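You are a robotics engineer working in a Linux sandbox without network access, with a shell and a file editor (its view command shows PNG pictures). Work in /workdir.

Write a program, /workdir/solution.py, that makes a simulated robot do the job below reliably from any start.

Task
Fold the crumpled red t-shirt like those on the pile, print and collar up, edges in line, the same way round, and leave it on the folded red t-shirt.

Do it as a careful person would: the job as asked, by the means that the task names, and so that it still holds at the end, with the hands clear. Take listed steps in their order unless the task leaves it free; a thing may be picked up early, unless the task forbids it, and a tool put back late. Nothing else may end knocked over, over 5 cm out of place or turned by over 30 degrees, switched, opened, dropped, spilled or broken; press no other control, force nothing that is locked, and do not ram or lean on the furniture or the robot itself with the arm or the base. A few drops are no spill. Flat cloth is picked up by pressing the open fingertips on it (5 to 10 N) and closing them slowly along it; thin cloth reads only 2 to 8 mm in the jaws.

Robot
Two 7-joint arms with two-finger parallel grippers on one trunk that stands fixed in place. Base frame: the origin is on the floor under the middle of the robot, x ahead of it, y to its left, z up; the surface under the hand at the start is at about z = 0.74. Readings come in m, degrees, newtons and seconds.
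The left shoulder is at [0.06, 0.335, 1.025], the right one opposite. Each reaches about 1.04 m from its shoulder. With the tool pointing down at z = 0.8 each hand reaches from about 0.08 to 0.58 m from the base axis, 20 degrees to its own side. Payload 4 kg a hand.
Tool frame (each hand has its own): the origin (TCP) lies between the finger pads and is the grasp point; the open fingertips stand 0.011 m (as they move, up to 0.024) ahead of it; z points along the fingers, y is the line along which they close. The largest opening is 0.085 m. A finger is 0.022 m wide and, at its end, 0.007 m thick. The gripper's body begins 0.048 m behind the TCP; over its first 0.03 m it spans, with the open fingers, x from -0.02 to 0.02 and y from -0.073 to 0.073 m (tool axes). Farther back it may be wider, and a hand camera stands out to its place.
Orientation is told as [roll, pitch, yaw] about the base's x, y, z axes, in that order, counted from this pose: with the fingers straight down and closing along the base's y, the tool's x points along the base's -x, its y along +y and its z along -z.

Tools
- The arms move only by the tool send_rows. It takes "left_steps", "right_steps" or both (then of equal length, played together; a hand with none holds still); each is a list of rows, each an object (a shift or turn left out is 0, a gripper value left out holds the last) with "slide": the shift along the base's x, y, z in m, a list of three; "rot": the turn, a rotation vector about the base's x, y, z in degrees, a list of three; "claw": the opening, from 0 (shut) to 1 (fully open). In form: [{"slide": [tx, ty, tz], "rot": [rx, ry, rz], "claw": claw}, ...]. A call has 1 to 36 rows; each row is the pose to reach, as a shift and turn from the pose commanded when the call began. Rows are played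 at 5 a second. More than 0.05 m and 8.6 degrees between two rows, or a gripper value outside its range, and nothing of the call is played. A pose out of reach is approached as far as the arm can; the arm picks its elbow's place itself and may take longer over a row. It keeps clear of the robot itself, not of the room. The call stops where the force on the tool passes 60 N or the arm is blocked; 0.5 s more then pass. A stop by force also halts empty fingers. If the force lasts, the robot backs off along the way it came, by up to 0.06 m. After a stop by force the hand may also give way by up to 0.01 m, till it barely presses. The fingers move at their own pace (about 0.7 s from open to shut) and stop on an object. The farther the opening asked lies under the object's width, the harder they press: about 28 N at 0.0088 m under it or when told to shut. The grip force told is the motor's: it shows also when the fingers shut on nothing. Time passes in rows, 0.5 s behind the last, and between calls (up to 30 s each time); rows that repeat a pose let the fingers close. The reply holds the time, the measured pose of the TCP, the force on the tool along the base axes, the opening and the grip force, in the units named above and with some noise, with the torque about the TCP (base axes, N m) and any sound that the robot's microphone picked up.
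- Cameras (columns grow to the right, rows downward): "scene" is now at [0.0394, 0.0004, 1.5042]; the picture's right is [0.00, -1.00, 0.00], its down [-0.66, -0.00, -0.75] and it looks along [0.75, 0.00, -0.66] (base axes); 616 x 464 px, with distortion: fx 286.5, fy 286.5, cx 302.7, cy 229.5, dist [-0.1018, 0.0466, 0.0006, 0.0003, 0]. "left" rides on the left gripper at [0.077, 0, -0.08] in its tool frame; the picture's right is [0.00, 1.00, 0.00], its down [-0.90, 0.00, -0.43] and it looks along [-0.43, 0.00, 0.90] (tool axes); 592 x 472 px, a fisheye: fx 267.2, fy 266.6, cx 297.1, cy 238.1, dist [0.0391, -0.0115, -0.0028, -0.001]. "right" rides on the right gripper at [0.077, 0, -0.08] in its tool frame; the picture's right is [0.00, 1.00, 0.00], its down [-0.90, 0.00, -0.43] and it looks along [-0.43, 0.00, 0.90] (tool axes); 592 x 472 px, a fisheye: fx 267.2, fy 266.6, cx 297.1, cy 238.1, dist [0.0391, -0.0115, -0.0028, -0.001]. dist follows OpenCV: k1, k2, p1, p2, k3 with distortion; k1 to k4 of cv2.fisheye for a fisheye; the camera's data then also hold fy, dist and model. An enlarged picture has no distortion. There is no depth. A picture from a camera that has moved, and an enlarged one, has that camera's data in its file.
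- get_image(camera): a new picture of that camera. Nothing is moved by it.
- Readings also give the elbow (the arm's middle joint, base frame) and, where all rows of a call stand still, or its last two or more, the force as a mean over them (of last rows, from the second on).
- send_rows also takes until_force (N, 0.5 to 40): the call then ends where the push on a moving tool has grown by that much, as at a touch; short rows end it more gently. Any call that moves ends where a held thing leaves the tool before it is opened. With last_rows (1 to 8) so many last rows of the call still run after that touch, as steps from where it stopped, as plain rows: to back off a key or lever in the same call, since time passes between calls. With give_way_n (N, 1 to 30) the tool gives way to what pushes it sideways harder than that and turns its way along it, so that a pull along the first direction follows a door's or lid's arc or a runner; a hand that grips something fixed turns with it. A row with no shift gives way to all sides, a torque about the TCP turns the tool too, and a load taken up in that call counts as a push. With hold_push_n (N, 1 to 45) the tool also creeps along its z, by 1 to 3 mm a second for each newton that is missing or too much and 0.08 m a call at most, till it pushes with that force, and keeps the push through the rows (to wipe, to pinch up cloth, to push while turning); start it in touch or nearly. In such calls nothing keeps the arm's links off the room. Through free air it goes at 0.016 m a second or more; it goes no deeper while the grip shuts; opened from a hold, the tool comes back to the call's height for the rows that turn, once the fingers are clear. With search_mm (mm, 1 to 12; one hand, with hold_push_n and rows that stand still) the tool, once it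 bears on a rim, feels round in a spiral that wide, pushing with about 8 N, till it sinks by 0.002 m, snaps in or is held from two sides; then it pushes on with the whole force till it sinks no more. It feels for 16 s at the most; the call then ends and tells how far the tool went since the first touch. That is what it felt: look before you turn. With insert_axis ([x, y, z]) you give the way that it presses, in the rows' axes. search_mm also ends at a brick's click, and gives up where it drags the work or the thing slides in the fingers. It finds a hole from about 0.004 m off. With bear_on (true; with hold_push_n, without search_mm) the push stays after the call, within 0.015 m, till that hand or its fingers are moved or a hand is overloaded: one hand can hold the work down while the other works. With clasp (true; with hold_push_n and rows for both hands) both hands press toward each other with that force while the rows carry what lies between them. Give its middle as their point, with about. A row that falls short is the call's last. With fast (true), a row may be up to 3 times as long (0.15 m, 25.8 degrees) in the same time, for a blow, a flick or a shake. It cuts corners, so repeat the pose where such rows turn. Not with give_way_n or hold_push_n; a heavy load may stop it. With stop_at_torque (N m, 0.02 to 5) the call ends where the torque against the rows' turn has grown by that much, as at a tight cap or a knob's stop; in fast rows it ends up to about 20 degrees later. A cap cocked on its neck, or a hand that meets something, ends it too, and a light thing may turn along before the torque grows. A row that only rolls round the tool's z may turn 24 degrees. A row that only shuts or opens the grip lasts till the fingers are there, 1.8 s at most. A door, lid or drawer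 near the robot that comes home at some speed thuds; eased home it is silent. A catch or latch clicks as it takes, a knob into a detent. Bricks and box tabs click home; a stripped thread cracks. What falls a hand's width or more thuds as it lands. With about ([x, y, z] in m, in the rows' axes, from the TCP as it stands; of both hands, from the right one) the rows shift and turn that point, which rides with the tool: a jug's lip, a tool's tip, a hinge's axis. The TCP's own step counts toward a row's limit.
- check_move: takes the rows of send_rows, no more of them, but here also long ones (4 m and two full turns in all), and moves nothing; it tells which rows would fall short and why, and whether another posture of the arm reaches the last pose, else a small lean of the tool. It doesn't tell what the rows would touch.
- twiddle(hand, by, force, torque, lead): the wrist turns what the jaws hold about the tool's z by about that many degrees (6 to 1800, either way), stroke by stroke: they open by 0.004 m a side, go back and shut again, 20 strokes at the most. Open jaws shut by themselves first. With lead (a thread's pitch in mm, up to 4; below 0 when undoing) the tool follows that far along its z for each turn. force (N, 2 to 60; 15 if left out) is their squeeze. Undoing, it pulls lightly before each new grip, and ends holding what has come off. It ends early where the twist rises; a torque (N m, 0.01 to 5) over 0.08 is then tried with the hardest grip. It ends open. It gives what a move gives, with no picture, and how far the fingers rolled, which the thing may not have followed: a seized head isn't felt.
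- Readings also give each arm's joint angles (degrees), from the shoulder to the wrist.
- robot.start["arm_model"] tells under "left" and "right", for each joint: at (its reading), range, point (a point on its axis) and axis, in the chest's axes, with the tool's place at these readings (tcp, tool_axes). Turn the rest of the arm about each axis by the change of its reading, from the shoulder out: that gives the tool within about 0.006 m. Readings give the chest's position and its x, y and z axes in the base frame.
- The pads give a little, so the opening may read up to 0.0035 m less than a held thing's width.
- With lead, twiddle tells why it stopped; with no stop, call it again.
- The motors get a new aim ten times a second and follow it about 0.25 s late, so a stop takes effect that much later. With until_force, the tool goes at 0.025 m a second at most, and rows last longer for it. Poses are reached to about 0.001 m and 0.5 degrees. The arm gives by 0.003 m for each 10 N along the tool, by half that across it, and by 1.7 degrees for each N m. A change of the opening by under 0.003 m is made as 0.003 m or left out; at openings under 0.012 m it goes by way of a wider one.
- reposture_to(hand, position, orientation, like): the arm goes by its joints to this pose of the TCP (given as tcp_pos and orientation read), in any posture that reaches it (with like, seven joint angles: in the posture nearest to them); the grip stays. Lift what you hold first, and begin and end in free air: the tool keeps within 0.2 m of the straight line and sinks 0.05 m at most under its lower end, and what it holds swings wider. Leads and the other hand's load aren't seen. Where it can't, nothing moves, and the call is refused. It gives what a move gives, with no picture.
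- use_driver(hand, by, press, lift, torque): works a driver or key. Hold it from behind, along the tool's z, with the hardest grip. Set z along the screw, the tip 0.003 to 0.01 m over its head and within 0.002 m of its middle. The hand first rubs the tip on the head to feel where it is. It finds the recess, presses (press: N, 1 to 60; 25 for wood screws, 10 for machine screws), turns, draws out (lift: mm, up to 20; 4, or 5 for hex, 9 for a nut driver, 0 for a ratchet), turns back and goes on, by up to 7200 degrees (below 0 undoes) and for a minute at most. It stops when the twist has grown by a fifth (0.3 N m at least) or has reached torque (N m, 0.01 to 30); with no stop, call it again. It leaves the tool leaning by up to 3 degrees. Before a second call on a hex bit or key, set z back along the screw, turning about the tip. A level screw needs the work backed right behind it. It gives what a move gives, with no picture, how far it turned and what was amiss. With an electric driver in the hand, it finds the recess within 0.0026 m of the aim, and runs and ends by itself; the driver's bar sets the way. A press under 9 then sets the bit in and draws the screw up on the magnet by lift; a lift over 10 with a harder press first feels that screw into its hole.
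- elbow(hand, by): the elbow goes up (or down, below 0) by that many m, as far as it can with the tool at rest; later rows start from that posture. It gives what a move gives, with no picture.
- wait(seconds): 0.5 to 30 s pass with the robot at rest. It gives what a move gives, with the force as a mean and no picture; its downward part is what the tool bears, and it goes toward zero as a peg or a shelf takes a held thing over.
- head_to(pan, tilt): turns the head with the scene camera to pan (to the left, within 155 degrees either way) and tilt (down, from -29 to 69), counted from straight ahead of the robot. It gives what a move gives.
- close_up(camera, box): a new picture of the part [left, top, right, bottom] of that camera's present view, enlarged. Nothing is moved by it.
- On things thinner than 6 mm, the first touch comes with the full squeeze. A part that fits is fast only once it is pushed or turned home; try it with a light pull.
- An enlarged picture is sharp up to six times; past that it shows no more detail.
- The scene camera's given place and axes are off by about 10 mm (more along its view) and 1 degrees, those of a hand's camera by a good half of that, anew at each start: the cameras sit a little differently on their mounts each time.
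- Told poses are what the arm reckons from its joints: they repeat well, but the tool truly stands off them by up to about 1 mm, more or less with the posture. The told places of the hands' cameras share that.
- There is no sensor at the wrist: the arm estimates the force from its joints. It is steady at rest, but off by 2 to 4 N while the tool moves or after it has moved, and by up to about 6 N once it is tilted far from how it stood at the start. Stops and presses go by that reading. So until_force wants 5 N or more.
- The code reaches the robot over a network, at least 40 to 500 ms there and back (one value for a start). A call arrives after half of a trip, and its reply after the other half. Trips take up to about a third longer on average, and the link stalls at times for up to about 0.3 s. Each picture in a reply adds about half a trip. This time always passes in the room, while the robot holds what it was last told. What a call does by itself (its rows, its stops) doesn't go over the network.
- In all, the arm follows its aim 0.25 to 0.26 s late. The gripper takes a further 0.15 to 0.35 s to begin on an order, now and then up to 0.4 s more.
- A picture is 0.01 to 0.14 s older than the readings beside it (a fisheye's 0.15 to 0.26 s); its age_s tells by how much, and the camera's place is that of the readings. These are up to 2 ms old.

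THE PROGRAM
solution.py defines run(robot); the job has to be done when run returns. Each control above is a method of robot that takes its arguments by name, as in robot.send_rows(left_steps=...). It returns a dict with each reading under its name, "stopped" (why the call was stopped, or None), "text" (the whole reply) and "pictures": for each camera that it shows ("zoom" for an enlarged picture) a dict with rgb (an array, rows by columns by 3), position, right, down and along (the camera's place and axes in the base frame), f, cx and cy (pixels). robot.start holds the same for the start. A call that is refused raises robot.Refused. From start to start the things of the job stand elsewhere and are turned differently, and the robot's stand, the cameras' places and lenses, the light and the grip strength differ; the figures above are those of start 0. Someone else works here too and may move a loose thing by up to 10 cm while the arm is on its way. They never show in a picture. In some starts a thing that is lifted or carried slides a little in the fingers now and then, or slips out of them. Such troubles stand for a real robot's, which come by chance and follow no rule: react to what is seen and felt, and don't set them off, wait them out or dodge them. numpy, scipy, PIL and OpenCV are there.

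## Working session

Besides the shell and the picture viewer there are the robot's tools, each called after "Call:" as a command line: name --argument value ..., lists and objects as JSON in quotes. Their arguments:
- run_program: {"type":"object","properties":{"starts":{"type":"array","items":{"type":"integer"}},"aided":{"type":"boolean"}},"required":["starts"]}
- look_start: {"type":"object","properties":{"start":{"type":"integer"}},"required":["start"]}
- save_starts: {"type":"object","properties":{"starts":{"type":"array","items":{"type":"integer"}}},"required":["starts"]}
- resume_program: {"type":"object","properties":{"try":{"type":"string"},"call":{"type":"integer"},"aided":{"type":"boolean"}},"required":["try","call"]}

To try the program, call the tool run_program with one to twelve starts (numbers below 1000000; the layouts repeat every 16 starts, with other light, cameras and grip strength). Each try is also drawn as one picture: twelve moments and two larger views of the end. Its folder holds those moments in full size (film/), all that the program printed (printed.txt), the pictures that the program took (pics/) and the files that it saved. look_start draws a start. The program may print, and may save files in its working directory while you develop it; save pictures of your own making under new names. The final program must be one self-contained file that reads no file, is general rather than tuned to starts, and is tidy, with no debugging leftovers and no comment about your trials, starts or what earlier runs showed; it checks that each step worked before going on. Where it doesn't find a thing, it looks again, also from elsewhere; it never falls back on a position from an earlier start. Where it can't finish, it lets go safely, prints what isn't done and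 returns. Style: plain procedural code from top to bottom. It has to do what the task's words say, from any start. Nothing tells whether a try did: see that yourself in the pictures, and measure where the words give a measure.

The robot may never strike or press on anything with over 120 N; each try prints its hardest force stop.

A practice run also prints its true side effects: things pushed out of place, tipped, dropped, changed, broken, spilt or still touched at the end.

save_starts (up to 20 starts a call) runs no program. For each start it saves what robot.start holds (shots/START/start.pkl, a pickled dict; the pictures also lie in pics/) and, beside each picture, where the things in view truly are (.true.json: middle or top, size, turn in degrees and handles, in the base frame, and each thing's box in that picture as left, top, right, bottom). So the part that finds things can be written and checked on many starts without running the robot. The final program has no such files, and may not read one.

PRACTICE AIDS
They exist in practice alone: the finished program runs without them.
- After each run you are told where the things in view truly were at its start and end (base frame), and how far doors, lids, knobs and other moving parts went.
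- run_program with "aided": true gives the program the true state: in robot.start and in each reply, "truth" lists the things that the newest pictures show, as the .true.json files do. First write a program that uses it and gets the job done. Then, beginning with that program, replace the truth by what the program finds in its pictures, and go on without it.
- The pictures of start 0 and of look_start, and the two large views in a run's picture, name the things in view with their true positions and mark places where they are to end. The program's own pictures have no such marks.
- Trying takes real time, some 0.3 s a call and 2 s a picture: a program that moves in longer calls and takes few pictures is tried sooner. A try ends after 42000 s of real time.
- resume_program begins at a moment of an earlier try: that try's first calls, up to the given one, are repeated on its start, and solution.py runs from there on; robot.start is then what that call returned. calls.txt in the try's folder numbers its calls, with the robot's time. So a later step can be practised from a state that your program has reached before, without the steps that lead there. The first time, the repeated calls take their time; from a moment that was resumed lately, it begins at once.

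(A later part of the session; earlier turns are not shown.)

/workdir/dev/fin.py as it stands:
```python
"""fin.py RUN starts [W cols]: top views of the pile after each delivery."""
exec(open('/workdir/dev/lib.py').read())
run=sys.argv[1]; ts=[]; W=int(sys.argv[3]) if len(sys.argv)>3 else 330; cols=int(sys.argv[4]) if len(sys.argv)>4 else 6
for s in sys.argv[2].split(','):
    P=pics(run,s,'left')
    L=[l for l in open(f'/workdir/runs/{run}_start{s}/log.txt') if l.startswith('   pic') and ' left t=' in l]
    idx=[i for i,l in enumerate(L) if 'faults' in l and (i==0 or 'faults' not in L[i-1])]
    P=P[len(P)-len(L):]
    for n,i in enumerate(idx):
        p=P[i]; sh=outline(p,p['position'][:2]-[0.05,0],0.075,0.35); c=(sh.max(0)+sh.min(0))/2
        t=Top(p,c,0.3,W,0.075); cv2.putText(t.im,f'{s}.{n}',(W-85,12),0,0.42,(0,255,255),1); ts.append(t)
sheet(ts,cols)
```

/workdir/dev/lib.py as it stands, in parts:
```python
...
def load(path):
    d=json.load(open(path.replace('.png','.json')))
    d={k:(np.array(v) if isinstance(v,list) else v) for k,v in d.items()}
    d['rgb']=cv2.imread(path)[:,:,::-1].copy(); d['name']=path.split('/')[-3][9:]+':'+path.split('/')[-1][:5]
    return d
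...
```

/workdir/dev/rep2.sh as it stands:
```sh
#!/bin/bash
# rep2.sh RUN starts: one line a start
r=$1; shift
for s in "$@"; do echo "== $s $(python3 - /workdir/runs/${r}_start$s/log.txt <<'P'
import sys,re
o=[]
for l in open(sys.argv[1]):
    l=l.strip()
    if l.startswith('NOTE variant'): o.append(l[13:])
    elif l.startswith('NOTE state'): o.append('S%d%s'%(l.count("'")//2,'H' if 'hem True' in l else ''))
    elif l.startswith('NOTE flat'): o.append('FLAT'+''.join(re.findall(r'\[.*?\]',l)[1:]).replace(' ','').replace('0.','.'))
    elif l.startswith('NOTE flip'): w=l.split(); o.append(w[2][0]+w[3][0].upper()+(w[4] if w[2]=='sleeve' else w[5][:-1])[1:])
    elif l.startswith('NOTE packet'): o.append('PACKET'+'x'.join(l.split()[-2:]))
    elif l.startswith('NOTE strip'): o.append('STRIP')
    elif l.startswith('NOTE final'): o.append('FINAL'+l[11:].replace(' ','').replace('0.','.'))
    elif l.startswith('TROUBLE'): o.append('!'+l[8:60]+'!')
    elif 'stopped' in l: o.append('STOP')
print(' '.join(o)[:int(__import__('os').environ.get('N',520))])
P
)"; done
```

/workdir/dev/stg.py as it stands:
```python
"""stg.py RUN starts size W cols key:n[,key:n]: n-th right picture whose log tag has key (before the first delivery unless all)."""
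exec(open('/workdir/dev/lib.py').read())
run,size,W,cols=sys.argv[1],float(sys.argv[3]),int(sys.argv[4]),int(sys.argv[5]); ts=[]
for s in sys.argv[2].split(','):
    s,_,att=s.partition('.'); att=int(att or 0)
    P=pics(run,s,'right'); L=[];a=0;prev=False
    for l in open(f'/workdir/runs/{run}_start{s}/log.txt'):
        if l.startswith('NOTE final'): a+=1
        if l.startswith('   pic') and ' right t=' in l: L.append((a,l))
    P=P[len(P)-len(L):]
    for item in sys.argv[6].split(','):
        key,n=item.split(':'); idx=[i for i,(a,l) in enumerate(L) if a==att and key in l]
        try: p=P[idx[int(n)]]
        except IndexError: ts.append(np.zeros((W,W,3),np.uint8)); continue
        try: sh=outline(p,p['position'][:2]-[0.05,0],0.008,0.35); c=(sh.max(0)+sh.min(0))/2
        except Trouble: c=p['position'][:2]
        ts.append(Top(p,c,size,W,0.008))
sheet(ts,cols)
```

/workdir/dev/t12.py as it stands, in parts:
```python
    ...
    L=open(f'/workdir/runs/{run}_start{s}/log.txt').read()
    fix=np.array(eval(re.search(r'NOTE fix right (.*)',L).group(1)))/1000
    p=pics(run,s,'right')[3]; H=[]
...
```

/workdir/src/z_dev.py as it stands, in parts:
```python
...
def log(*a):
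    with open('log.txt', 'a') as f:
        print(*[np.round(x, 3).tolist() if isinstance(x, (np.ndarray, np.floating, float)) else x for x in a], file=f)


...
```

Call:
run_program --starts '[161,163,164,165,168,170,172,173,174,175,176,178]'

```text
start 161: the program ran to its end; ended at 209 s after 87 calls; force stops 0; side effects: none; picture: runs/033_start161/film.png
truly, at the start (base frame, m): red pile top [0.516, 0.32, 0.794], turned -90.0 degrees; red t-shirt middle [0.579, -0.314, 0.766], its own corners (two of the hem, then the upper outer ends) [[0.578, -0.333, 0.741], [0.622, -0.283, 0.741], [0.65, -0.25, 0.745], [0.53, -0.399, 0.741]], the middle of its top edge [0.688, -0.278, 0.741], 24% lying open; folded red t-shirt middle [0.511, 0.316, 0.783], turned -89.0 degrees; folded red t-shirt middle [0.521, 0.32, 0.762], turned -91.0 degrees; shirt board middle [0.516, 0.32, 0.746], turned -90.0 degrees
truly, at the end (base frame, m): red pile top [0.516, 0.32, 0.794], turned -90.0 degrees; red t-shirt middle [0.514, 0.314, 0.806], its own corners (two of the hem, then the upper outer ends) [[0.607, 0.415, 0.798], [0.593, 0.262, 0.798], [0.539, 0.272, 0.803], [0.544, 0.347, 0.805]], the middle of its top edge [0.63, 0.31, 0.788], 30% lying open; folded red t-shirt middle [0.511, 0.315, 0.783], turned -89.0 degrees; folded red t-shirt middle [0.521, 0.32, 0.762], turned -91.0 degrees; shirt board middle [0.516, 0.32, 0.746], turned -90.0 degrees
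the shirt lies folded on the pile

start 163: the program ran to its end; ended at 203 s after 93 calls; force stops 0; side effects: none; picture: runs/033_start163/film.png
truly, at the start (base frame, m): red pile top [0.516, 0.32, 0.794], turned -90.0 degrees; red t-shirt middle [0.516, -0.38, 0.766], its own corners (two of the hem, then the upper outer ends) [[0.506, -0.396, 0.741], [0.569, -0.373, 0.741], [0.609, -0.359, 0.745], [0.432, -0.431, 0.741]], the middle of its top edge [0.629, -0.401, 0.741], 24% lying open; folded red t-shirt middle [0.511, 0.316, 0.783], turned -89.0 degrees; folded red t-shirt middle [0.521, 0.32, 0.762], turned -91.0 degrees; shirt board middle [0.516, 0.32, 0.746], turned -90.0 degrees
truly, at the end (base frame, m): red pile top [0.516, 0.32, 0.794], turned -90.0 degrees; red t-shirt middle [0.51, 0.314, 0.808], its own corners (two of the hem, then the upper outer ends) [[0.599, 0.385, 0.798], [0.579, 0.28, 0.808], [0.538, 0.269, 0.813], [0.522, 0.306, 0.806]], the middle of its top edge [0.629, 0.311, 0.791], 28% lying open; folded red t-shirt middle [0.511, 0.315, 0.783], turned -89.0 degrees; folded red t-shirt middle [0.521, 0.32, 0.762], turned -91.0 degrees; shirt board middle [0.516, 0.32, 0.746], turned -90.0 degrees
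the shirt lies folded on the pile

start 164: the program ran to its end; ended at 206 s after 92 calls; force stops 0; side effects: none; picture: runs/033_start164/film.png
truly, at the start (base frame, m): red pile top [0.565, 0.365, 0.794], turned -91.0 degrees; red t-shirt middle [0.601, -0.26, 0.766], its own corners (two of the hem, then the upper outer ends) [[0.597, -0.279, 0.741], [0.649, -0.237, 0.741], [0.682, -0.21, 0.745], [0.538, -0.336, 0.741]], the middle of its top edge [0.715, -0.243, 0.741], 24% lying open; folded red t-shirt middle [0.559, 0.36, 0.783], turned -90.0 degrees; folded red t-shirt middle [0.569, 0.363, 0.762], turned -93.0 degrees; shirt board middle [0.565, 0.365, 0.746], turned -91.0 degrees
truly, at the end (base frame, m): red pile top [0.565, 0.365, 0.794], turned -91.0 degrees; red t-shirt middle [0.553, 0.357, 0.808], its own corners (two of the hem, then the upper outer ends) [[0.651, 0.385, 0.805], [0.643, 0.319, 0.805], [0.55, 0.344, 0.8], [0.582, 0.424, 0.81]], the middle of its top edge [0.663, 0.348, 0.795], 26% lying open; folded red t-shirt middle [0.559, 0.36, 0.783], turned -90.0 degrees; folded red t-shirt middle [0.569, 0.363, 0.762], turned -93.0 degrees; shirt board middle [0.565, 0.365, 0.746], turned -91.0 degrees
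the shirt lies folded on the pile

start 165: the program ran to its end; ended at 240 s after 97 calls; force stops 0; side effects: none; picture: runs/033_start165/film.png
truly, at the start (base frame, m): red pile top [0.516, 0.52, 0.794], turned -90.0 degrees; red t-shirt middle [0.533, -0.163, 0.766], its own corners (two of the hem, then the upper outer ends) [[0.531, -0.182, 0.741], [0.578, -0.134, 0.741], [0.608, -0.104, 0.745], [0.479, -0.245, 0.741]], the middle of its top edge [0.644, -0.133, 0.741], 24% lying open; folded red t-shirt middle [0.511, 0.516, 0.783], turned -89.0 degrees; folded red t-shirt middle [0.521, 0.52, 0.762], turned -91.0 degrees; shirt board middle [0.516, 0.52, 0.746], turned -90.0 degrees
truly, at the end (base frame, m): red pile top [0.516, 0.52, 0.794], turned -90.0 degrees; red t-shirt middle [0.498, 0.515, 0.809], its own corners (two of the hem, then the upper outer ends) [[0.582, 0.544, 0.809], [0.548, 0.474, 0.811], [0.525, 0.511, 0.819], [0.493, 0.556, 0.806]], the middle of its top edge [0.627, 0.527, 0.794], 30% lying open; folded red t-shirt middle [0.511, 0.515, 0.783], turned -89.0 degrees; folded red t-shirt middle [0.521, 0.52, 0.762], turned -91.0 degrees; shirt board middle [0.516, 0.52, 0.746], turned -90.0 degrees
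the shirt lies folded on the pile

start 168: the program ran to its end; ended at 702 s after 208 calls; force stops 0; side effects: none; picture: runs/033_start168/film.png
truly, at the start (base frame, m): red pile top [0.615, 0.34, 0.794], turned -98.0 degrees; red t-shirt middle [0.588, -0.369, 0.766], its own corners (two of the hem, then the upper outer ends) [[0.582, -0.387, 0.741], [0.639, -0.352, 0.741], [0.674, -0.33, 0.745], [0.516, -0.437, 0.741]], the middle of its top edge [0.703, -0.367, 0.741], 24% lying open; folded red t-shirt middle [0.609, 0.336, 0.783], turned -97.0 degrees
truly, at the end (base frame, m): red pile top [0.615, 0.34, 0.794], turned -98.0 degrees; red t-shirt middle [0.611, -0.062, 0.745], its own corners (two of the hem, then the upper outer ends) [[0.83, 0.093, 0.742], [0.832, -0.21, 0.752], [0.533, -0.227, 0.741], [0.477, 0.098, 0.753]], the middle of its top edge [0.416, -0.055, 0.745], 90% lying open; folded red t-shirt middle [0.609, 0.336, 0.783], turned -97.0 degrees; folded red t-shirt middle [0.619, 0.333, 0.762], turned -99.0 degrees; shirt board middle [0.615, 0.34, 0.746], turned -98.0 degrees
trying again: the hem does not stay folded
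trying again: the shirt slipped
trying again: the shirt slipped
CRASH RuntimeError('time cap')

start 170: the program ran to its end; ended at 227 s after 92 calls; force stops 0; side effects: none; picture: runs/033_start170/film.png
truly, at the start (base frame, m): red pile top [0.516, 0.37, 0.794], turned -90.0 degrees; red t-shirt middle [0.534, -0.335, 0.766], its own corners (two of the hem, then the upper outer ends) [[0.524, -0.351, 0.741], [0.587, -0.329, 0.741], [0.627, -0.314, 0.745], [0.449, -0.386, 0.741]], the middle of its top edge [0.647, -0.356, 0.741], 24% lying open; folded red t-shirt middle [0.511, 0.366, 0.783], turned -89.0 degrees; folded red t-shirt middle [0.521, 0.37, 0.762], turned -91.0 degrees; shirt board middle [0.516, 0.37, 0.746], turned -90.0 degrees
truly, at the end (base frame, m): red pile top [0.516, 0.37, 0.794], turned -90.0 degrees; red t-shirt middle [0.502, 0.367, 0.809], its own corners (two of the hem, then the upper outer ends) [[0.599, 0.419, 0.798], [0.53, 0.334, 0.809], [0.529, 0.326, 0.805], [0.535, 0.424, 0.813]], the middle of its top edge [0.625, 0.362, 0.796], 28% lying open; folded red t-shirt middle [0.511, 0.366, 0.783], turned -89.0 degrees; folded red t-shirt middle [0.521, 0.37, 0.762], turned -91.0 degrees; shirt board middle [0.516, 0.37, 0.746], turned -90.0 degrees
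the shirt lies folded on the pile

start 172: the program ran to its end; ended at 215 s after 89 calls; force stops 0; side effects: none; picture: runs/033_start172/film.png
truly, at the start (base frame, m): red pile top [0.466, 0.37, 0.794], turned -90.0 degrees; red t-shirt middle [0.49, -0.259, 0.766], its own corners (two of the hem, then the upper outer ends) [[0.484, -0.277, 0.741], [0.54, -0.24, 0.741], [0.575, -0.217, 0.745], [0.42, -0.328, 0.741]], the middle of its top edge [0.605, -0.253, 0.741], 24% lying open; folded red t-shirt middle [0.461, 0.365, 0.783], turned -89.0 degrees; folded red t-shirt middle [0.471, 0.369, 0.762], turned -91.0 degrees; shirt board middle [0.466, 0.37, 0.746], turned -90.0 degrees
truly, at the end (base frame, m): red pile top [0.466, 0.37, 0.794], turned -90.0 degrees; red t-shirt middle [0.461, 0.366, 0.806], its own corners (two of the hem, then the upper outer ends) [[0.539, 0.48, 0.8], [0.549, 0.336, 0.8], [0.518, 0.325, 0.811], [0.488, 0.374, 0.807]], the middle of its top edge [0.577, 0.358, 0.794], 30% lying open; folded red t-shirt middle [0.461, 0.365, 0.783], turned -89.0 degrees; folded red t-shirt middle [0.471, 0.369, 0.762], turned -91.0 degrees; shirt board middle [0.466, 0.37, 0.746], turned -90.0 degrees
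the shirt lies folded on the pile

start 173: the program ran to its end; ended at 239 s after 100 calls; force stops 0; side effects: none; picture: runs/033_start173/film.png
truly, at the start (base frame, m): red pile top [0.516, 0.52, 0.794], turned -90.0 degrees; red t-shirt middle [0.534, -0.149, 0.766], its own corners (two of the hem, then the upper outer ends) [[0.534, -0.168, 0.741], [0.577, -0.117, 0.741], [0.604, -0.085, 0.745], [0.486, -0.235, 0.741]], the middle of its top edge [0.643, -0.111, 0.741], 24% lying open; folded red t-shirt middle [0.511, 0.515, 0.783], turned -89.0 degrees; folded red t-shirt middle [0.521, 0.519, 0.762], turned -91.0 degrees; shirt board middle [0.516, 0.52, 0.746], turned -90.0 degrees
truly, at the end (base frame, m): red pile top [0.516, 0.52, 0.794], turned -90.0 degrees; red t-shirt middle [0.506, 0.521, 0.81], its own corners (two of the hem, then the upper outer ends) [[0.591, 0.565, 0.802], [0.597, 0.496, 0.802], [0.521, 0.484, 0.813], [0.525, 0.565, 0.807]], the middle of its top edge [0.613, 0.524, 0.795], 25% lying open; folded red t-shirt middle [0.511, 0.515, 0.783], turned -89.0 degrees; folded red t-shirt middle [0.521, 0.519, 0.762], turned -91.0 degrees; shirt board middle [0.516, 0.52, 0.746], turned -90.0 degrees
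the shirt lies folded on the pile

start 174: the program ran to its end; ended at 212 s after 92 calls; force stops 0; side effects: none; picture: runs/033_start174/film.png
truly, at the start (base frame, m): red pile top [0.516, 0.292, 0.794], turned -95.0 degrees; red t-shirt middle [0.548, -0.3, 0.766], its own corners (two of the hem, then the upper outer ends) [[0.544, -0.318, 0.741], [0.596, -0.277, 0.741], [0.629, -0.251, 0.745], [0.484, -0.375, 0.741]], the middle of its top edge [0.662, -0.285, 0.741], 24% lying open; folded red t-shirt middle [0.51, 0.288, 0.783], turned -94.0 degrees; folded red t-shirt middle [0.52, 0.287, 0.762], turned -97.0 degrees; shirt board middle [0.516, 0.292, 0.746], turned -95.0 degrees
truly, at the end (base frame, m): red pile top [0.515, 0.292, 0.794], turned -95.0 degrees; red t-shirt middle [0.507, 0.286, 0.807], its own corners (two of the hem, then the upper outer ends) [[0.599, 0.317, 0.801], [0.583, 0.245, 0.798], [0.529, 0.247, 0.81], [0.533, 0.331, 0.803]], the middle of its top edge [0.624, 0.281, 0.793], 28% lying open; folded red t-shirt middle [0.51, 0.288, 0.783], turned -94.0 degrees; folded red t-shirt middle [0.52, 0.287, 0.762], turned -97.0 degrees; shirt board middle [0.516, 0.292, 0.746], turned -95.0 degrees
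the shirt lies folded on the pile

start 175: the program ran to its end; ended at 216 s after 90 calls; force stops 0; side effects: none; picture: runs/033_start175/film.png
truly, at the start (base frame, m): red pile top [0.516, 0.42, 0.794], turned -90.0 degrees; red t-shirt middle [0.502, -0.209, 0.766], its own corners (two of the hem, then the upper outer ends) [[0.493, -0.225, 0.741], [0.555, -0.2, 0.741], [0.594, -0.183, 0.745], [0.42, -0.264, 0.741]], the middle of its top edge [0.616, -0.225, 0.741], 24% lying open; folded red t-shirt middle [0.511, 0.415, 0.783], turned -89.0 degrees; folded red t-shirt middle [0.521, 0.419, 0.762], turned -91.0 degrees; shirt board middle [0.516, 0.42, 0.746], turned -90.0 degrees
truly, at the end (base frame, m): red pile top [0.516, 0.42, 0.794], turned -90.0 degrees; red t-shirt middle [0.5, 0.419, 0.808], its own corners (two of the hem, then the upper outer ends) [[0.605, 0.49, 0.802], [0.582, 0.367, 0.801], [0.539, 0.394, 0.81], [0.509, 0.424, 0.798]], the middle of its top edge [0.613, 0.428, 0.796], 28% lying open; folded red t-shirt middle [0.511, 0.415, 0.783], turned -89.0 degrees; folded red t-shirt middle [0.521, 0.419, 0.762], turned -91.0 degrees; shirt board middle [0.516, 0.42, 0.746], turned -90.0 degrees
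the shirt lies folded on the pile

start 176: the program ran to its end; ended at 209 s after 89 calls; force stops 0; side effects: none; picture: runs/033_start176/film.png
truly, at the start (base frame, m): red pile top [0.666, 0.37, 0.794], turned -90.0 degrees; red t-shirt middle [0.628, -0.26, 0.766], its own corners (two of the hem, then the upper outer ends) [[0.62, -0.277, 0.741], [0.679, -0.247, 0.741], [0.717, -0.228, 0.745], [0.55, -0.321, 0.741]], the middle of its top edge [0.742, -0.267, 0.741], 24% lying open; folded red t-shirt middle [0.661, 0.366, 0.783], turned -89.0 degrees; folded red t-shirt middle [0.671, 0.37, 0.762], turned -91.0 degrees; shirt board middle [0.666, 0.37, 0.746], turned -90.0 degrees
truly, at the end (base frame, m): red pile top [0.666, 0.37, 0.794], turned -90.0 degrees; red t-shirt middle [0.66, 0.372, 0.806], its own corners (two of the hem, then the upper outer ends) [[0.744, 0.476, 0.783], [0.749, 0.299, 0.799], [0.689, 0.332, 0.805], [0.675, 0.4, 0.799]], the middle of its top edge [0.775, 0.369, 0.794], 29% lying open; folded red t-shirt middle [0.661, 0.366, 0.783], turned -89.0 degrees; folded red t-shirt middle [0.671, 0.37, 0.762], turned -91.0 degrees; shirt board middle [0.666, 0.37, 0.746], turned -90.0 degrees
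the shirt lies folded on the pile

start 178: the program ran to its end; ended at 241 s after 92 calls; force stops 0; side effects: none; picture: runs/033_start178/film.png
truly, at the start (base frame, m): red pile top [0.516, 0.32, 0.794], turned -90.0 degrees; red t-shirt middle [0.544, -0.339, 0.766], its own corners (two of the hem, then the upper outer ends) [[0.545, -0.358, 0.741], [0.583, -0.303, 0.741], [0.606, -0.268, 0.745], [0.505, -0.43, 0.741]], the middle of its top edge [0.648, -0.29, 0.741], 24% lying open; folded red t-shirt middle [0.511, 0.316, 0.783], turned -89.0 degrees; folded red t-shirt middle [0.521, 0.32, 0.762], turned -91.0 degrees; shirt board middle [0.516, 0.32, 0.746], turned -90.0 degrees
truly, at the end (base frame, m): red pile top [0.516, 0.32, 0.794], turned -90.0 degrees; red t-shirt middle [0.51, 0.318, 0.807], its own corners (two of the hem, then the upper outer ends) [[0.6, 0.364, 0.798], [0.595, 0.276, 0.798], [0.539, 0.282, 0.812], [0.533, 0.36, 0.805]], the middle of its top edge [0.626, 0.324, 0.793], 27% lying open; folded red t-shirt middle [0.511, 0.315, 0.783], turned -89.0 degrees; folded red t-shirt middle [0.521, 0.32, 0.762], turned -91.0 degrees; shirt board middle [0.516, 0.32, 0.746], turned -90.0 degrees
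the shirt lies folded on the pile
```

```bash
cd /workdir/dev; N=900 ./rep2.sh 033 161 163 164 165 168 170 172 173 174 175 176 178; for s in 161 163 164 165 168 170 172 173 174 175 176 178; do echo $s $(grep "NOTE aim" ../runs/033_start$s/log.txt | cut -c10-) $(grep "pinch<pinch<fold_hem" ../runs/033_start$s/log.txt | grep -o " w=0.00[0-9]*" | tr '\n' ' ') '|' $(grep "pinch<pinch<deliver" ../runs/033_start$s/log.txt | grep -o " w=0.00[0-9]*" | tr '\n' ' '); done; python3 fin.py 033 161,163,164,165,170,172,173,174,175,176,178 380 4
```

```text
== 161 S0 S1 S2H S2H S3H FLAT[.429,.426,.426][.311,.312,.313][.203,.194] sR.173 sR.088 cR.146 cR.07 sL.203 sL.078 cL.094 STRIP PACKET0.214x0.18 FINAL[.014,-.004,.017,.014]print.185[-.004,-.006]thick.031
== 163 S0 S1 S2H S2H S3H FLAT[.421,.421,.42][.313,.313,.312][.209,.188] sR.179 sR.086 cR.154 cR.058 sL.206 sL.085 cL.139 cL.059 STRIP PACKET0.218x0.174 FINAL[.011,-.004,.007,.004]print.21[-.009,-.001]thick.037
== 164 S0 S1 S2H S2H S3H FLAT[.42,.423,.426][.318,.316,.307][.176,.206] sR.21 sR.092 cR.158 cR.053 sL.174 sL.084 cL.158 cL.058 STRIP PACKET0.204x0.182 FINAL[.002,-.003,-.005,.005]print.216[-.015,-.006]thick.033
== 165 S0 S1 S2H S2H S3H FLAT[.418,.424,.432][.312,.312,.314][.198,.198] sR.197 sR.101 cR.124 cR.033 sL.2 sL.086 cL.113 cL.021 STRIP !missed fold_hem! STRIP PACKET0.224x0.191 FINAL[.007,.016,.004,.005]print.182[-.002,.002]thick.041
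== 168 S0 S1 S2H S2H S3H FLAT[.424,.424,.422][.314,.314,.311][.196,.19] sR.184 sR.082 cR.15 cR.022 sL.191 sL.089 cL.14 cL.045 STRIP !missed fold_hem! STRIP !missed fold_hem! STRIP !missed fold_hem! S0 S1 S2 S3H S4 S1 S2 S1 S2 STOP !spread<lay_flat the shirt slipped! S1 S2 STOP !spread<lay_flat the shirt slipped! S1 S2H S3 S1 S2 S3H !missed hang<lay_flat! S3H S4H FLAT[.407,.415,.428][.297,.304,.312][.162,.191]
== 170 S0 S1 S2H S2H S3H FLAT[.425,.422,.422][.319,.318,.319][.194,.187] sR.178 sR.089 cR.16 cR.071 sL.191 sL.081 cL.139 cL.047 STRIP PACKET0.215x0.179 FINAL[.013,.004,-.002,.005]print.202[-.009,-.001]thick.038
== 172 S0 S1 S2H S2H S3H FLAT[.423,.421,.424][.317,.316,.315][.227,.194] sR.177 sR.086 cR.153 cR.065 sL.215 sL.083 cL.103 STRIP PACKET0.213x0.187 FINAL[.012,-.004,.017,.005]print.201[-.01,-.004]thick.032
== 173 S0 S1 S2H S2H !missed hang<lay_flat! S2H S3H FLAT[.414,.419,.418][.316,.316,.313][.185,.192] sR.185 sR.086 cR.159 cR.057 sL.183 sL.079 cL.145 cL.019 STRIP PACKET0.21x0.171 FINAL[.005,-.002,.004,-.005]print.195[-.016,.004]thick.041
== 174 S0 S1 S2H S2H S3H FLAT[.425,.422,.42][.312,.311,.308][.185,.188] sR.192 sR.091 cR.117 cR.04 sL.182 sL.083 cL.153 cL.063 STRIP PACKET0.216x0.183 FINAL[.01,-.001,.003,.009]print.216[-.007,.004]thick.032
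== 175 S0 S1 S2H S2H S3H FLAT[.425,.416,.42][.315,.314,.31][.215,.185] sR.187 sR.082 cR.148 cR.061 sL.218 sL.085 cL.105 STRIP PACKET0.216x0.188 FINAL[.005,.004,.009,.004]print.204[-.015,.005]thick.037
== 176 S0 S1 S2H S2H S3H FLAT[.431,.43,.43][.318,.317,.318][.198,.191] sR.191 sR.085 cR.155 cR.048 sL.197 sL.087 cL.103 STRIP PACKET0.212x0.194 FINAL[.013,-.002,.02,.003]print.182[-.012,.001]thick.032
== 178 S0 S1 S2H S2H S3H FLAT[.424,.428,.426][.314,.314,.313][.194,.186] sR.173 sR.087 cR.152 cR.059 sL.191 sL.081 cL.128 cL.057 STRIP PACKET0.216x0.175 FINAL[.008,-.003,.003,.002]print.205[-.008,.005]thick.037
161 0.088 0.088 0.004 w=0.0048 w=0.0043 | w=0.0079 w=0.0079
163 0.086 0.084 0.002 w=0.0032 w=0.0036 | w=0.0076 w=0.0083
164 0.088 0.084 0.0 w=0.0040 w=0.0047 | w=0.0081 w=0.0081
165 0.092 0.074 0 0.091 0.071 0 w=0.0036 w=0.0000 w=0.0069 w=0.0021 | w=0.0081 w=0.0081
168 0.089 0.08 0 0.086 0.074 0 0.087 0.074 0 w=0.0037 w=0.0012 w=0.0053 w=0.0007 w=0.0055 w=0.0000 |
170 0.085 0.076 0 w=0.0032 w=0.0023 | w=0.0064 w=0.0085
172 0.09 0.094 0.009 w=0.0048 w=0.0044 | w=0.0080 w=0.0076
173 0.086 0.074 0 w=0.0052 w=0.0023 | w=0.0085 w=0.0075
174 0.093 0.084 0 w=0.0033 w=0.0040 | w=0.0079 w=0.0076
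175 0.085 0.094 0.013 w=0.0039 w=0.0047 | w=0.0075 w=0.0073
176 0.088 0.095 0.011 w=0.0048 w=0.0024 | w=0.0084 w=0.0080
178 0.086 0.082 0 w=0.0031 w=0.0023 | w=0.0074 w=0.0082
```

View /tmp/m.png

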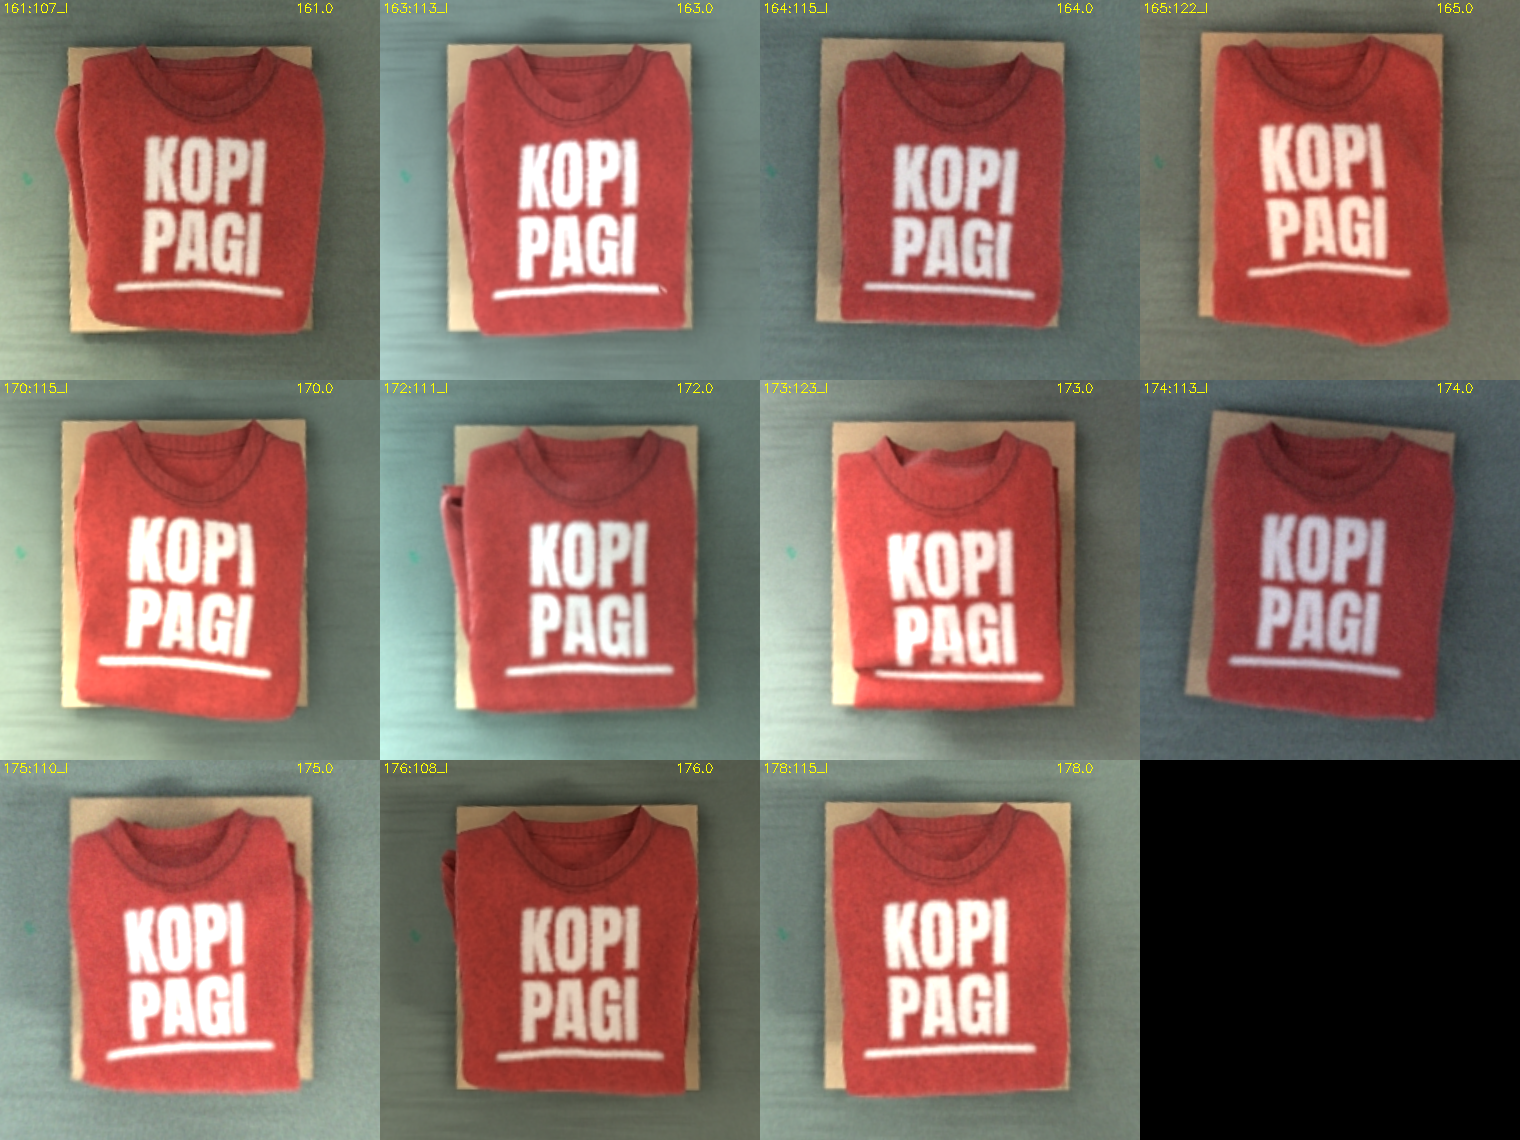

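```bash
cd /workdir/dev; for s in 168 165; do grep "NOTE strip\|pinch<pinch<fold_hem" ../runs/033_start$s/log.txt | grep "strip\|w=0.00" | sed 's/q=[-0-9,]*//g; s/real=[0-9]*//' | cut -c1-170; done; python3 stg.py 033 168,165 0.5 400 5 fold_sides:-2,fold_sides:-1,fold_hem:0,fold_hem:1,fold_hem:2
```

```text
NOTE strip [0.433, -0.062] -178.718 [[0.088, -0.088], [0.086, -0.087], [0.083, -0.088], [0.083, -0.085], [0.079, -0.08]]
[pinch<pinch<fold_hem] t=195.2   | l 0.831 0.004 0.011 -69 16 -41 Fz=3.1 w=0.0037  | r 0.835 -0.110 0.010 66 15 33 Fz=-1.6 w=0.0012 
NOTE strip [0.441, -0.063] -178.781 [[0.086, -0.086], [0.085, -0.086], [0.085, -0.087], [0.082, -0.083], [0.073, -0.074]]
[pinch<pinch<fold_hem] t=209.5   | l 0.813 0.002 0.010 -69 13 -34 Fz=1.2 w=0.0053  | r 0.814 -0.112 0.009 71 10 31 Fz=-0.6 w=0.0007 
NOTE strip [0.441, -0.063] -178.414 [[0.086, -0.086], [0.085, -0.086], [0.084, -0.087], [0.081, -0.083], [0.074, -0.072]]
[pinch<pinch<fold_hem] t=223.6   | l 0.789 0.002 0.009 -73 10 -33 Fz=1.8 w=0.0055  | r 0.805 -0.111 0.009 72 10 29 Fz=-1.8 w=0.0000 
NOTE strip [0.386, 0.039] 177.83 [[0.093, -0.09], [0.091, -0.092], [0.088, -0.088], [0.087, -0.084], [0.074, -0.071]]
[pinch<pinch<fold_hem] t=177.0   | l 0.775 0.081 0.008 103 5 -23 Fz=-1.0 w=0.0036  | r 0.767 -0.033 0.006 78 5 25 Fz=-1.0 w=0.0000 
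NOTE strip [0.392, 0.037] 178.062 [[0.093, -0.088], [0.091, -0.093], [0.088, -0.098], [0.086, -0.086], [0.07, -0.065]]
[pinch<pinch<fold_hem] t=191.6   | l 0.750 0.081 0.008 93 1 -22 Fz=1.3 w=0.0069  | r 0.745 -0.033 0.007 83 2 22 Fz=0.7 w=0.0021 
```

View /tmp/m.png

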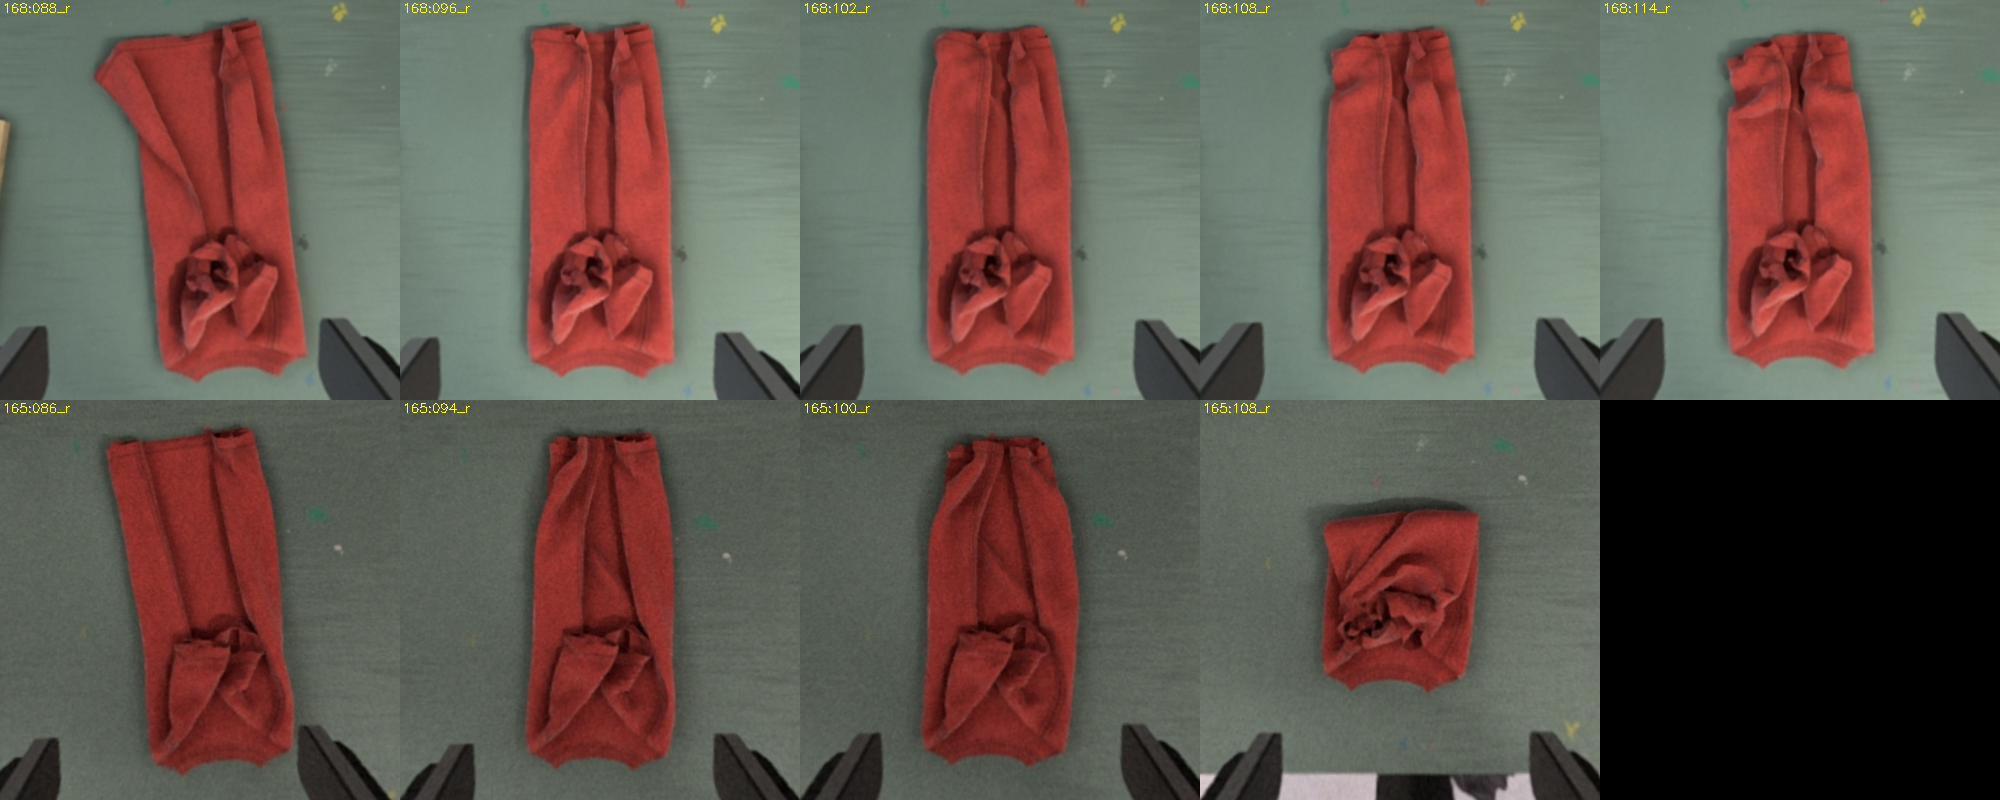

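```bash
cd /workdir/dev; cat > pw.py <<'P'
import sys,re,glob,collections,numpy as np
D=collections.defaultdict(list)
for f in sorted(sum([glob.glob(f'/workdir/runs/{r}_start*/log.txt') for r in sys.argv[1].split(',')],[])):
    s=f.split('start')[1][:3]; txt=open(f).read(); pr='press' in txt.split('\n')[0] and '0.0015' in txt.split('\n')[0]
    row=[]
    for l in txt.split('\n'):
        if l.startswith('[pinch'):
            what=re.search(r'(draw_out|spread|hang|fold_sleeve|fold_corner|fold_hem|deliver|take_back)',l)
            for h,v,F,w in re.findall(r'\| ([lr]) ([-0-9. ]+) Fz=([-0-9.]+) w=([0-9.]+)',l):
                v=list(map(float,v.split()))
                if float(w)<0.018 and what and v[2]<0.02:
                    D[what.group(1)+('+' if pr and what.group(1)=='fold_hem' else ''),h].append((float(F),float(w),np.hypot(v[4],v[5]),int(s)))
                    if h=='r': row.append('%s:%.0f/%.1f'%(what.group(1)[-4:],float(F),float(w)*1000))
    if s in sys.argv[2].split(','): print(s,' '.join(row[:12]))
for k in sorted(D):
    a=np.array(D[k]); print(k,len(a),'F',np.percentile(a[:,0],[10,50,90]).round(1),'w',(np.percentile(a[:,1],[0,10,50,90])*1000).round(1),'lean',np.percentile(a[:,2],[50,100]).round(),'corr F,w %.2f'%np.corrcoef(a[:,0],a[:,1])[0,1], 'n<1.8mm',(a[:,1]<0.0018).sum())
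a=np.array(D['fold_hem','r']); print([(int(s),F,w*1000,int(L)) for F,w,L,s in a[np.argsort(a[:,1])][:14].tolist()])
P
python3 pw.py 030,031,032,033 168,165,176,170,161
```

```text
161 _out:1/6.5 read:1/6.5 hang:-0/2.4 eeve:0/3.2 rner:0/3.2 _hem:2/4.3 iver:7/7.9
165 _out:2/4.8 read:4/3.9 hang:1/3.3 eeve:3/2.4 rner:2/3.6 _hem:-1/0.0 _hem:1/2.1 iver:7/8.1
168 _out:2/4.4 read:-1/3.7 hang:-0/2.3 eeve:4/3.2 rner:-1/3.2 _hem:-2/1.2 _hem:-1/0.7 _hem:-2/0.0 _out:1/6.4 read:-0/3.9 read:3/3.9 hang:1/3.7
170 _out:-0/7.1 read:0/6.0 hang:-2/2.8 eeve:2/3.2 rner:-2/3.2 _hem:-1/2.3 iver:9/8.5
176 _out:1/7.2 read:2/4.0 hang:0/2.0 eeve:3/4.0 rner:-1/2.4 _hem:2/2.4 iver:5/8.0
('deliver', 'l') 62 F [3.8 5.  7.6] w [0.  2.1 7.5 8.4] lean [12. 12.] corr F,w 0.30 n<1.8mm 5
('deliver', 'r') 62 F [4.1 6.2 8.6] w [1.5 3.2 7.5 8.3] lean [28. 28.] corr F,w 0.05 n<1.8mm 1
('draw_out', 'l') 27 F [-0.7  0.5  2.8] w [3.2 3.5 6.4 7.6] lean [0. 1.] corr F,w 0.10 n<1.8mm 0
('draw_out', 'r') 91 F [-0.6  1.4  3.6] w [0.  3.6 4.8 6.8] lean [ 0. 26.] corr F,w 0.19 n<1.8mm 1
('fold_corner', 'l') 46 F [-0.9  0.8  2.2] w [0.  1.9 2.4 3.2] lean [10. 24.] corr F,w 0.07 n<1.8mm 4
('fold_corner', 'r') 58 F [-0.6  0.6  2.8] w [2.3 2.7 3.2 3.7] lean [ 2. 22.] corr F,w 0.21 n<1.8mm 0
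('fold_hem', 'l') 52 F [0. 2. 5.] w [1.6 2.3 3.6 4.8] lean [34. 52.] corr F,w -0.12 n<1.8mm 1
('fold_hem', 'r') 52 F [-1.   0.8  3.2] w [0.  1.4 2.9 4.4] lean [25. 48.] corr F,w 0.35 n<1.8mm 7
('fold_hem+', 'l') 9 F [2.1 2.6 4.3] w [2.2 2.4 3.6 4.2] lean [31. 39.] corr F,w 0.47 n<1.8mm 0
('fold_hem+', 'r') 9 F [1.5 2.5 5.4] w [2.1 2.2 3.2 4.6] lean [28. 42.] corr F,w 0.50 n<1.8mm 0
('fold_sleeve', 'l') 59 F [0.1 2.  4.1] w [2.  2.3 3.2 4. ] lean [0. 1.] corr F,w 0.09 n<1.8mm 0
('fold_sleeve', 'r') 59 F [0.6 2.5 4.1] w [2.3 2.8 3.6 4.2] lean [0. 1.] corr F,w 0.19 n<1.8mm 0
('hang', 'l') 87 F [-0.8  0.7  2.1] w [0.  2.1 2.8 4. ] lean [ 0. 41.] corr F,w 0.12 n<1.8mm 2
('hang', 'r') 87 F [-0.3  0.6  2.5] w [1.5 2.  2.8 4. ] lean [ 0. 40.] corr F,w 0.33 n<1.8mm 6
('spread', 'l') 134 F [-1.1  0.8  3.1] w [2.3 3.2 3.9 5.1] lean [ 0. 14.] corr F,w 0.29 n<1.8mm 0
('spread', 'r') 134 F [-0.2  1.4  3.4] w [2.1 2.8 3.7 6. ] lean [ 0. 10.] corr F,w 0.27 n<1.8mm 0
[(165, -1.0, 0.0, 25), (168, -1.8, 0.0, 30), (168, -0.6, 0.7, 32), (128, 1.0, 1.1, 46), (168, -1.6, 1.2, 36), (117, 0.7, 1.4, 27), (136, 0.9, 1.5, 29), (154, 1.1, 1.9, 23), (125, 0.1, 2.0, 27), (165, 0.7, 2.1, 22), (137, 3.4, 2.3, 24), (170, -0.8, 2.3, 22), (130, 0.4, 2.3, 24), (131, 0.7, 2.3, 22)]
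```

```bash
cd /workdir; ls dev | tr '\n' ' '; for r in $(ls runs | cut -c1-3 | sort -u); do echo $r $(ls -d runs/${r}_* | wc -l) $(cat runs/${r}_*/log.txt 2>/dev/null | grep -h "NOTE variant" | sort -u | cut -c14-110 | tr '\n' ' ' | cut -c1-260) "|" $(cat runs/${r}_*/log.txt 2>/dev/null | grep -h "NOTE flip" | head -4 | awk '{print $3 $4}' | tr '\n' ' '); done | tail -24; sed -n '70,100p' runs/033_start172/calls.txt | cut -c1-100 | head -5
```

```text
base.py cam.py core.py d_grip_023.py d_grip_032.py e2.py e3.py e4.py e5.py e6.py e_job_023.py e_job_029.py e_job_030.py e_job_031.py e_job_032.py fin.py kin.py lib.py mk.sh mock.py mont.py old_hem.py outline.py ov.py prim.py pw.py r1.py r2.py rep.sh rep2.sh see.py seq.py stg.py strip.py t10.py t11.py t12.py t13.py t14.py t5.py t6.py t7.py t8.py t9.py vw.py x_twohand.py 009 1 |
010 12 |
011 1 |
012 1 |
013 1 |
015 12 |
016 3 |
017 12 |
018 1 |
019 1 |
020 12 |
021 1 |
022 12 |
023 12 | hemright hemleft sleeveright sleeveleft
024 1 |
025 1 |
026 1 | hemright hemleft sleeveright sleeveleft
027 1 |
028 1 | sleeveright hemright sleeveleft hemleft
029 12 {'peel': 1, 'slat': 0.135} {'peel': 1} {} | sleeveright sleeveright cornerright cornerright
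030 12 {'hembite': 0.032} {} | sleeveright sleeveright cornerright cornerright
031 12 {'outs': 1} {} | sleeveright sleeveright cornerright cornerright
032 12 {'redo': 1, 'cap': 640, 'press': 0.0015, 'shake': 1} {'redo': 1, 'cap': 640} | sleeveright sleeveright cornerright cornerright
033 12 | sleeveright sleeveright cornerright cornerright
70 170.5 s send_rows
71 170.7 s get_image
72 173.6 s send_rows
73 173.8 s get_image
74 175.0 s send_rows
```

```bash
cd /workdir; cat > dev/at.py <<'P'
"""at.py RUN starts key n: the send_rows call before the n-th picture with this key, and the state there."""
import sys,re,json
out={}
for s in sys.argv[2].split(','):
    d=f'/workdir/runs/{sys.argv[1]}_start{s}'; L=open(d+'/log.txt').read().split('\n')
    i=[i for i,l in enumerate(L) if l.startswith('   pic') and sys.argv[3] in l][int(sys.argv[4])]
    t=float(re.search(r't=([0-9.]+)',L[i]).group(1))
    C=[l.split() for l in open(d+'/calls.txt') if l[0].isdigit()]
    c=min((c for c in C if c[3]=='send_rows'),key=lambda c:abs(float(c[1])-t))
    fix={}
    for l in L[:i]:
        if l.startswith('NOTE fix'): fix[l.split()[2]]=eval(l[l.index('['):])
    place=eval([l for l in L if l.startswith('NOTE edge')][0].split('place')[1]); pile=eval(re.search(r'\[.*?\]',([l for l in L if l.startswith('NOTE pile')]+['[0.615,0.34]'])[0]).group(0))
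    r=[float(v) for v in re.search(r'\| r ([-0-9. ]+) Fz',L[i-1]).group(1).split()]
    print(s,'call',c[0],c[1],t); out[s]=dict(fix=fix,place=place,pile=pile,at=r[:2])
try: old=json.load(open('/workdir/dev/states.json'))
except Exception: old={}
old.update(out); json.dump(old,open('/workdir/dev/states.json','w'))
P
python3 dev/at.py 033 172,176,161,165,175 fold_sides 2; cat dev/states.json | cut -c1-400; grep -n "def flip" -A10 dev/e_job_029.py | cut -c1-220; for s in $(ls -d runs/029_* | cut -d t -f3); do dev/rep2.sh 029 $s | grep -o "^== [0-9]* {[^}]*}\|[sc][LR]\.[0-9]*" | tr '\n' ' '; echo; done
```

```text
172 call 58 135.2 135.2
176 call 59 127.2 127.2
161 call 58 133.3 133.3
165 call 58 137.2 137.2
175 call 60 136.2 136.2
{"172": {"fix": {"right": [-4.787, 0.135, 4.27, 5.911, -7.819, -0.855], "left": [3.036, -1.617, 1.342, 9.995, -5.594, -1.654]}, "place": [0.35, -0.033], "pile": [0.459, 0.366], "at": [0.586, -0.001]}, "176": {"fix": {"right": [5.181, 3.67, 6.08, 1.794, -2.939, -12.23], "left": [2.237, -2.752, 0.36, -8.606, 14.177, 9.213]}, "place": [0.434, -0.054], "pile": [0.662, 0.368], "at": [0.65, -0.048]}, "1
228:def flip(hand, edge, out, bite, to, after, z, comb):
229-    """Pinch an edge that points `out`, turn it over, and lay it down at `to`, pointing along `after`."""
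230-    g = grip(hand, edge - out * bite, heading(out), slack=20, camera=0)
231-    pinch({hand: g}, (bite + 0.008) / 0.085, {hand: out})
232-    to = to - after * bite
233-    way = arc(g, to, V['arc'] * np.linalg.norm(to - g[:2]) + 0.01, z, np.zeros(2), g[3] + wrap(heading(-after) - heading(out)), 6)
234-    carry_out({hand: way}, {hand: after * comb}, 0.3)
235-
236-
237-def fold_sleeve(hand, shape, neck, up, side, deeper):
238-    """Turn a sleeve over onto the back; tells whether it lay there already."""
== 100 {} sR.197 sR.082 cR.149 cR.068 sL.194 sL.081 cL.13 cL.034 
== 101 {} sR.179 sR.084 cR.135 cR.048 sL.196 sL.082 cL.142 cL.063 
== 103 {'peel': 1, 'slat': 0.135} 
== 104 {} sR.199 sR.079 cR.154 cR.048 sL.206 sL.085 cL.092 
== 105 {'peel': 1, 'slat': 0.135} sR.224 sR.086 cR.124 cR.035 sL.227 sL.084 cL.102 
== 108 {'peel': 1, 'slat': 0.135} sR.179 sR.08 cR.151 cR.069 sL.203 sL.083 cL.151 cL.037 
== 110 {'peel': 1, 'slat': 0.135} sR.229 sR.082 cR.15 cR.069 sL.234 sL.09 cL.107 cL.014 
== 111 {'peel': 1, 'slat': 0.135} sR.21 sR.087 cR.107 cR.05 sL.209 sL.084 cL.138 cL.054 
== 96 {} sR.191 sR.087 cR.142 cR.039 sL.198 sL.078 cL.093 
== 97 {'peel': 1, 'slat': 0.135} 
== 98 {'peel': 1} sR.157 sR.087 cR.144 cR.071 sL.194 sL.083 cL.131 cL.021 
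== 99 {} sR.176 sR.083 cR.146 cR.072 sL.186 sL.08 cL.139 cL.052 
```

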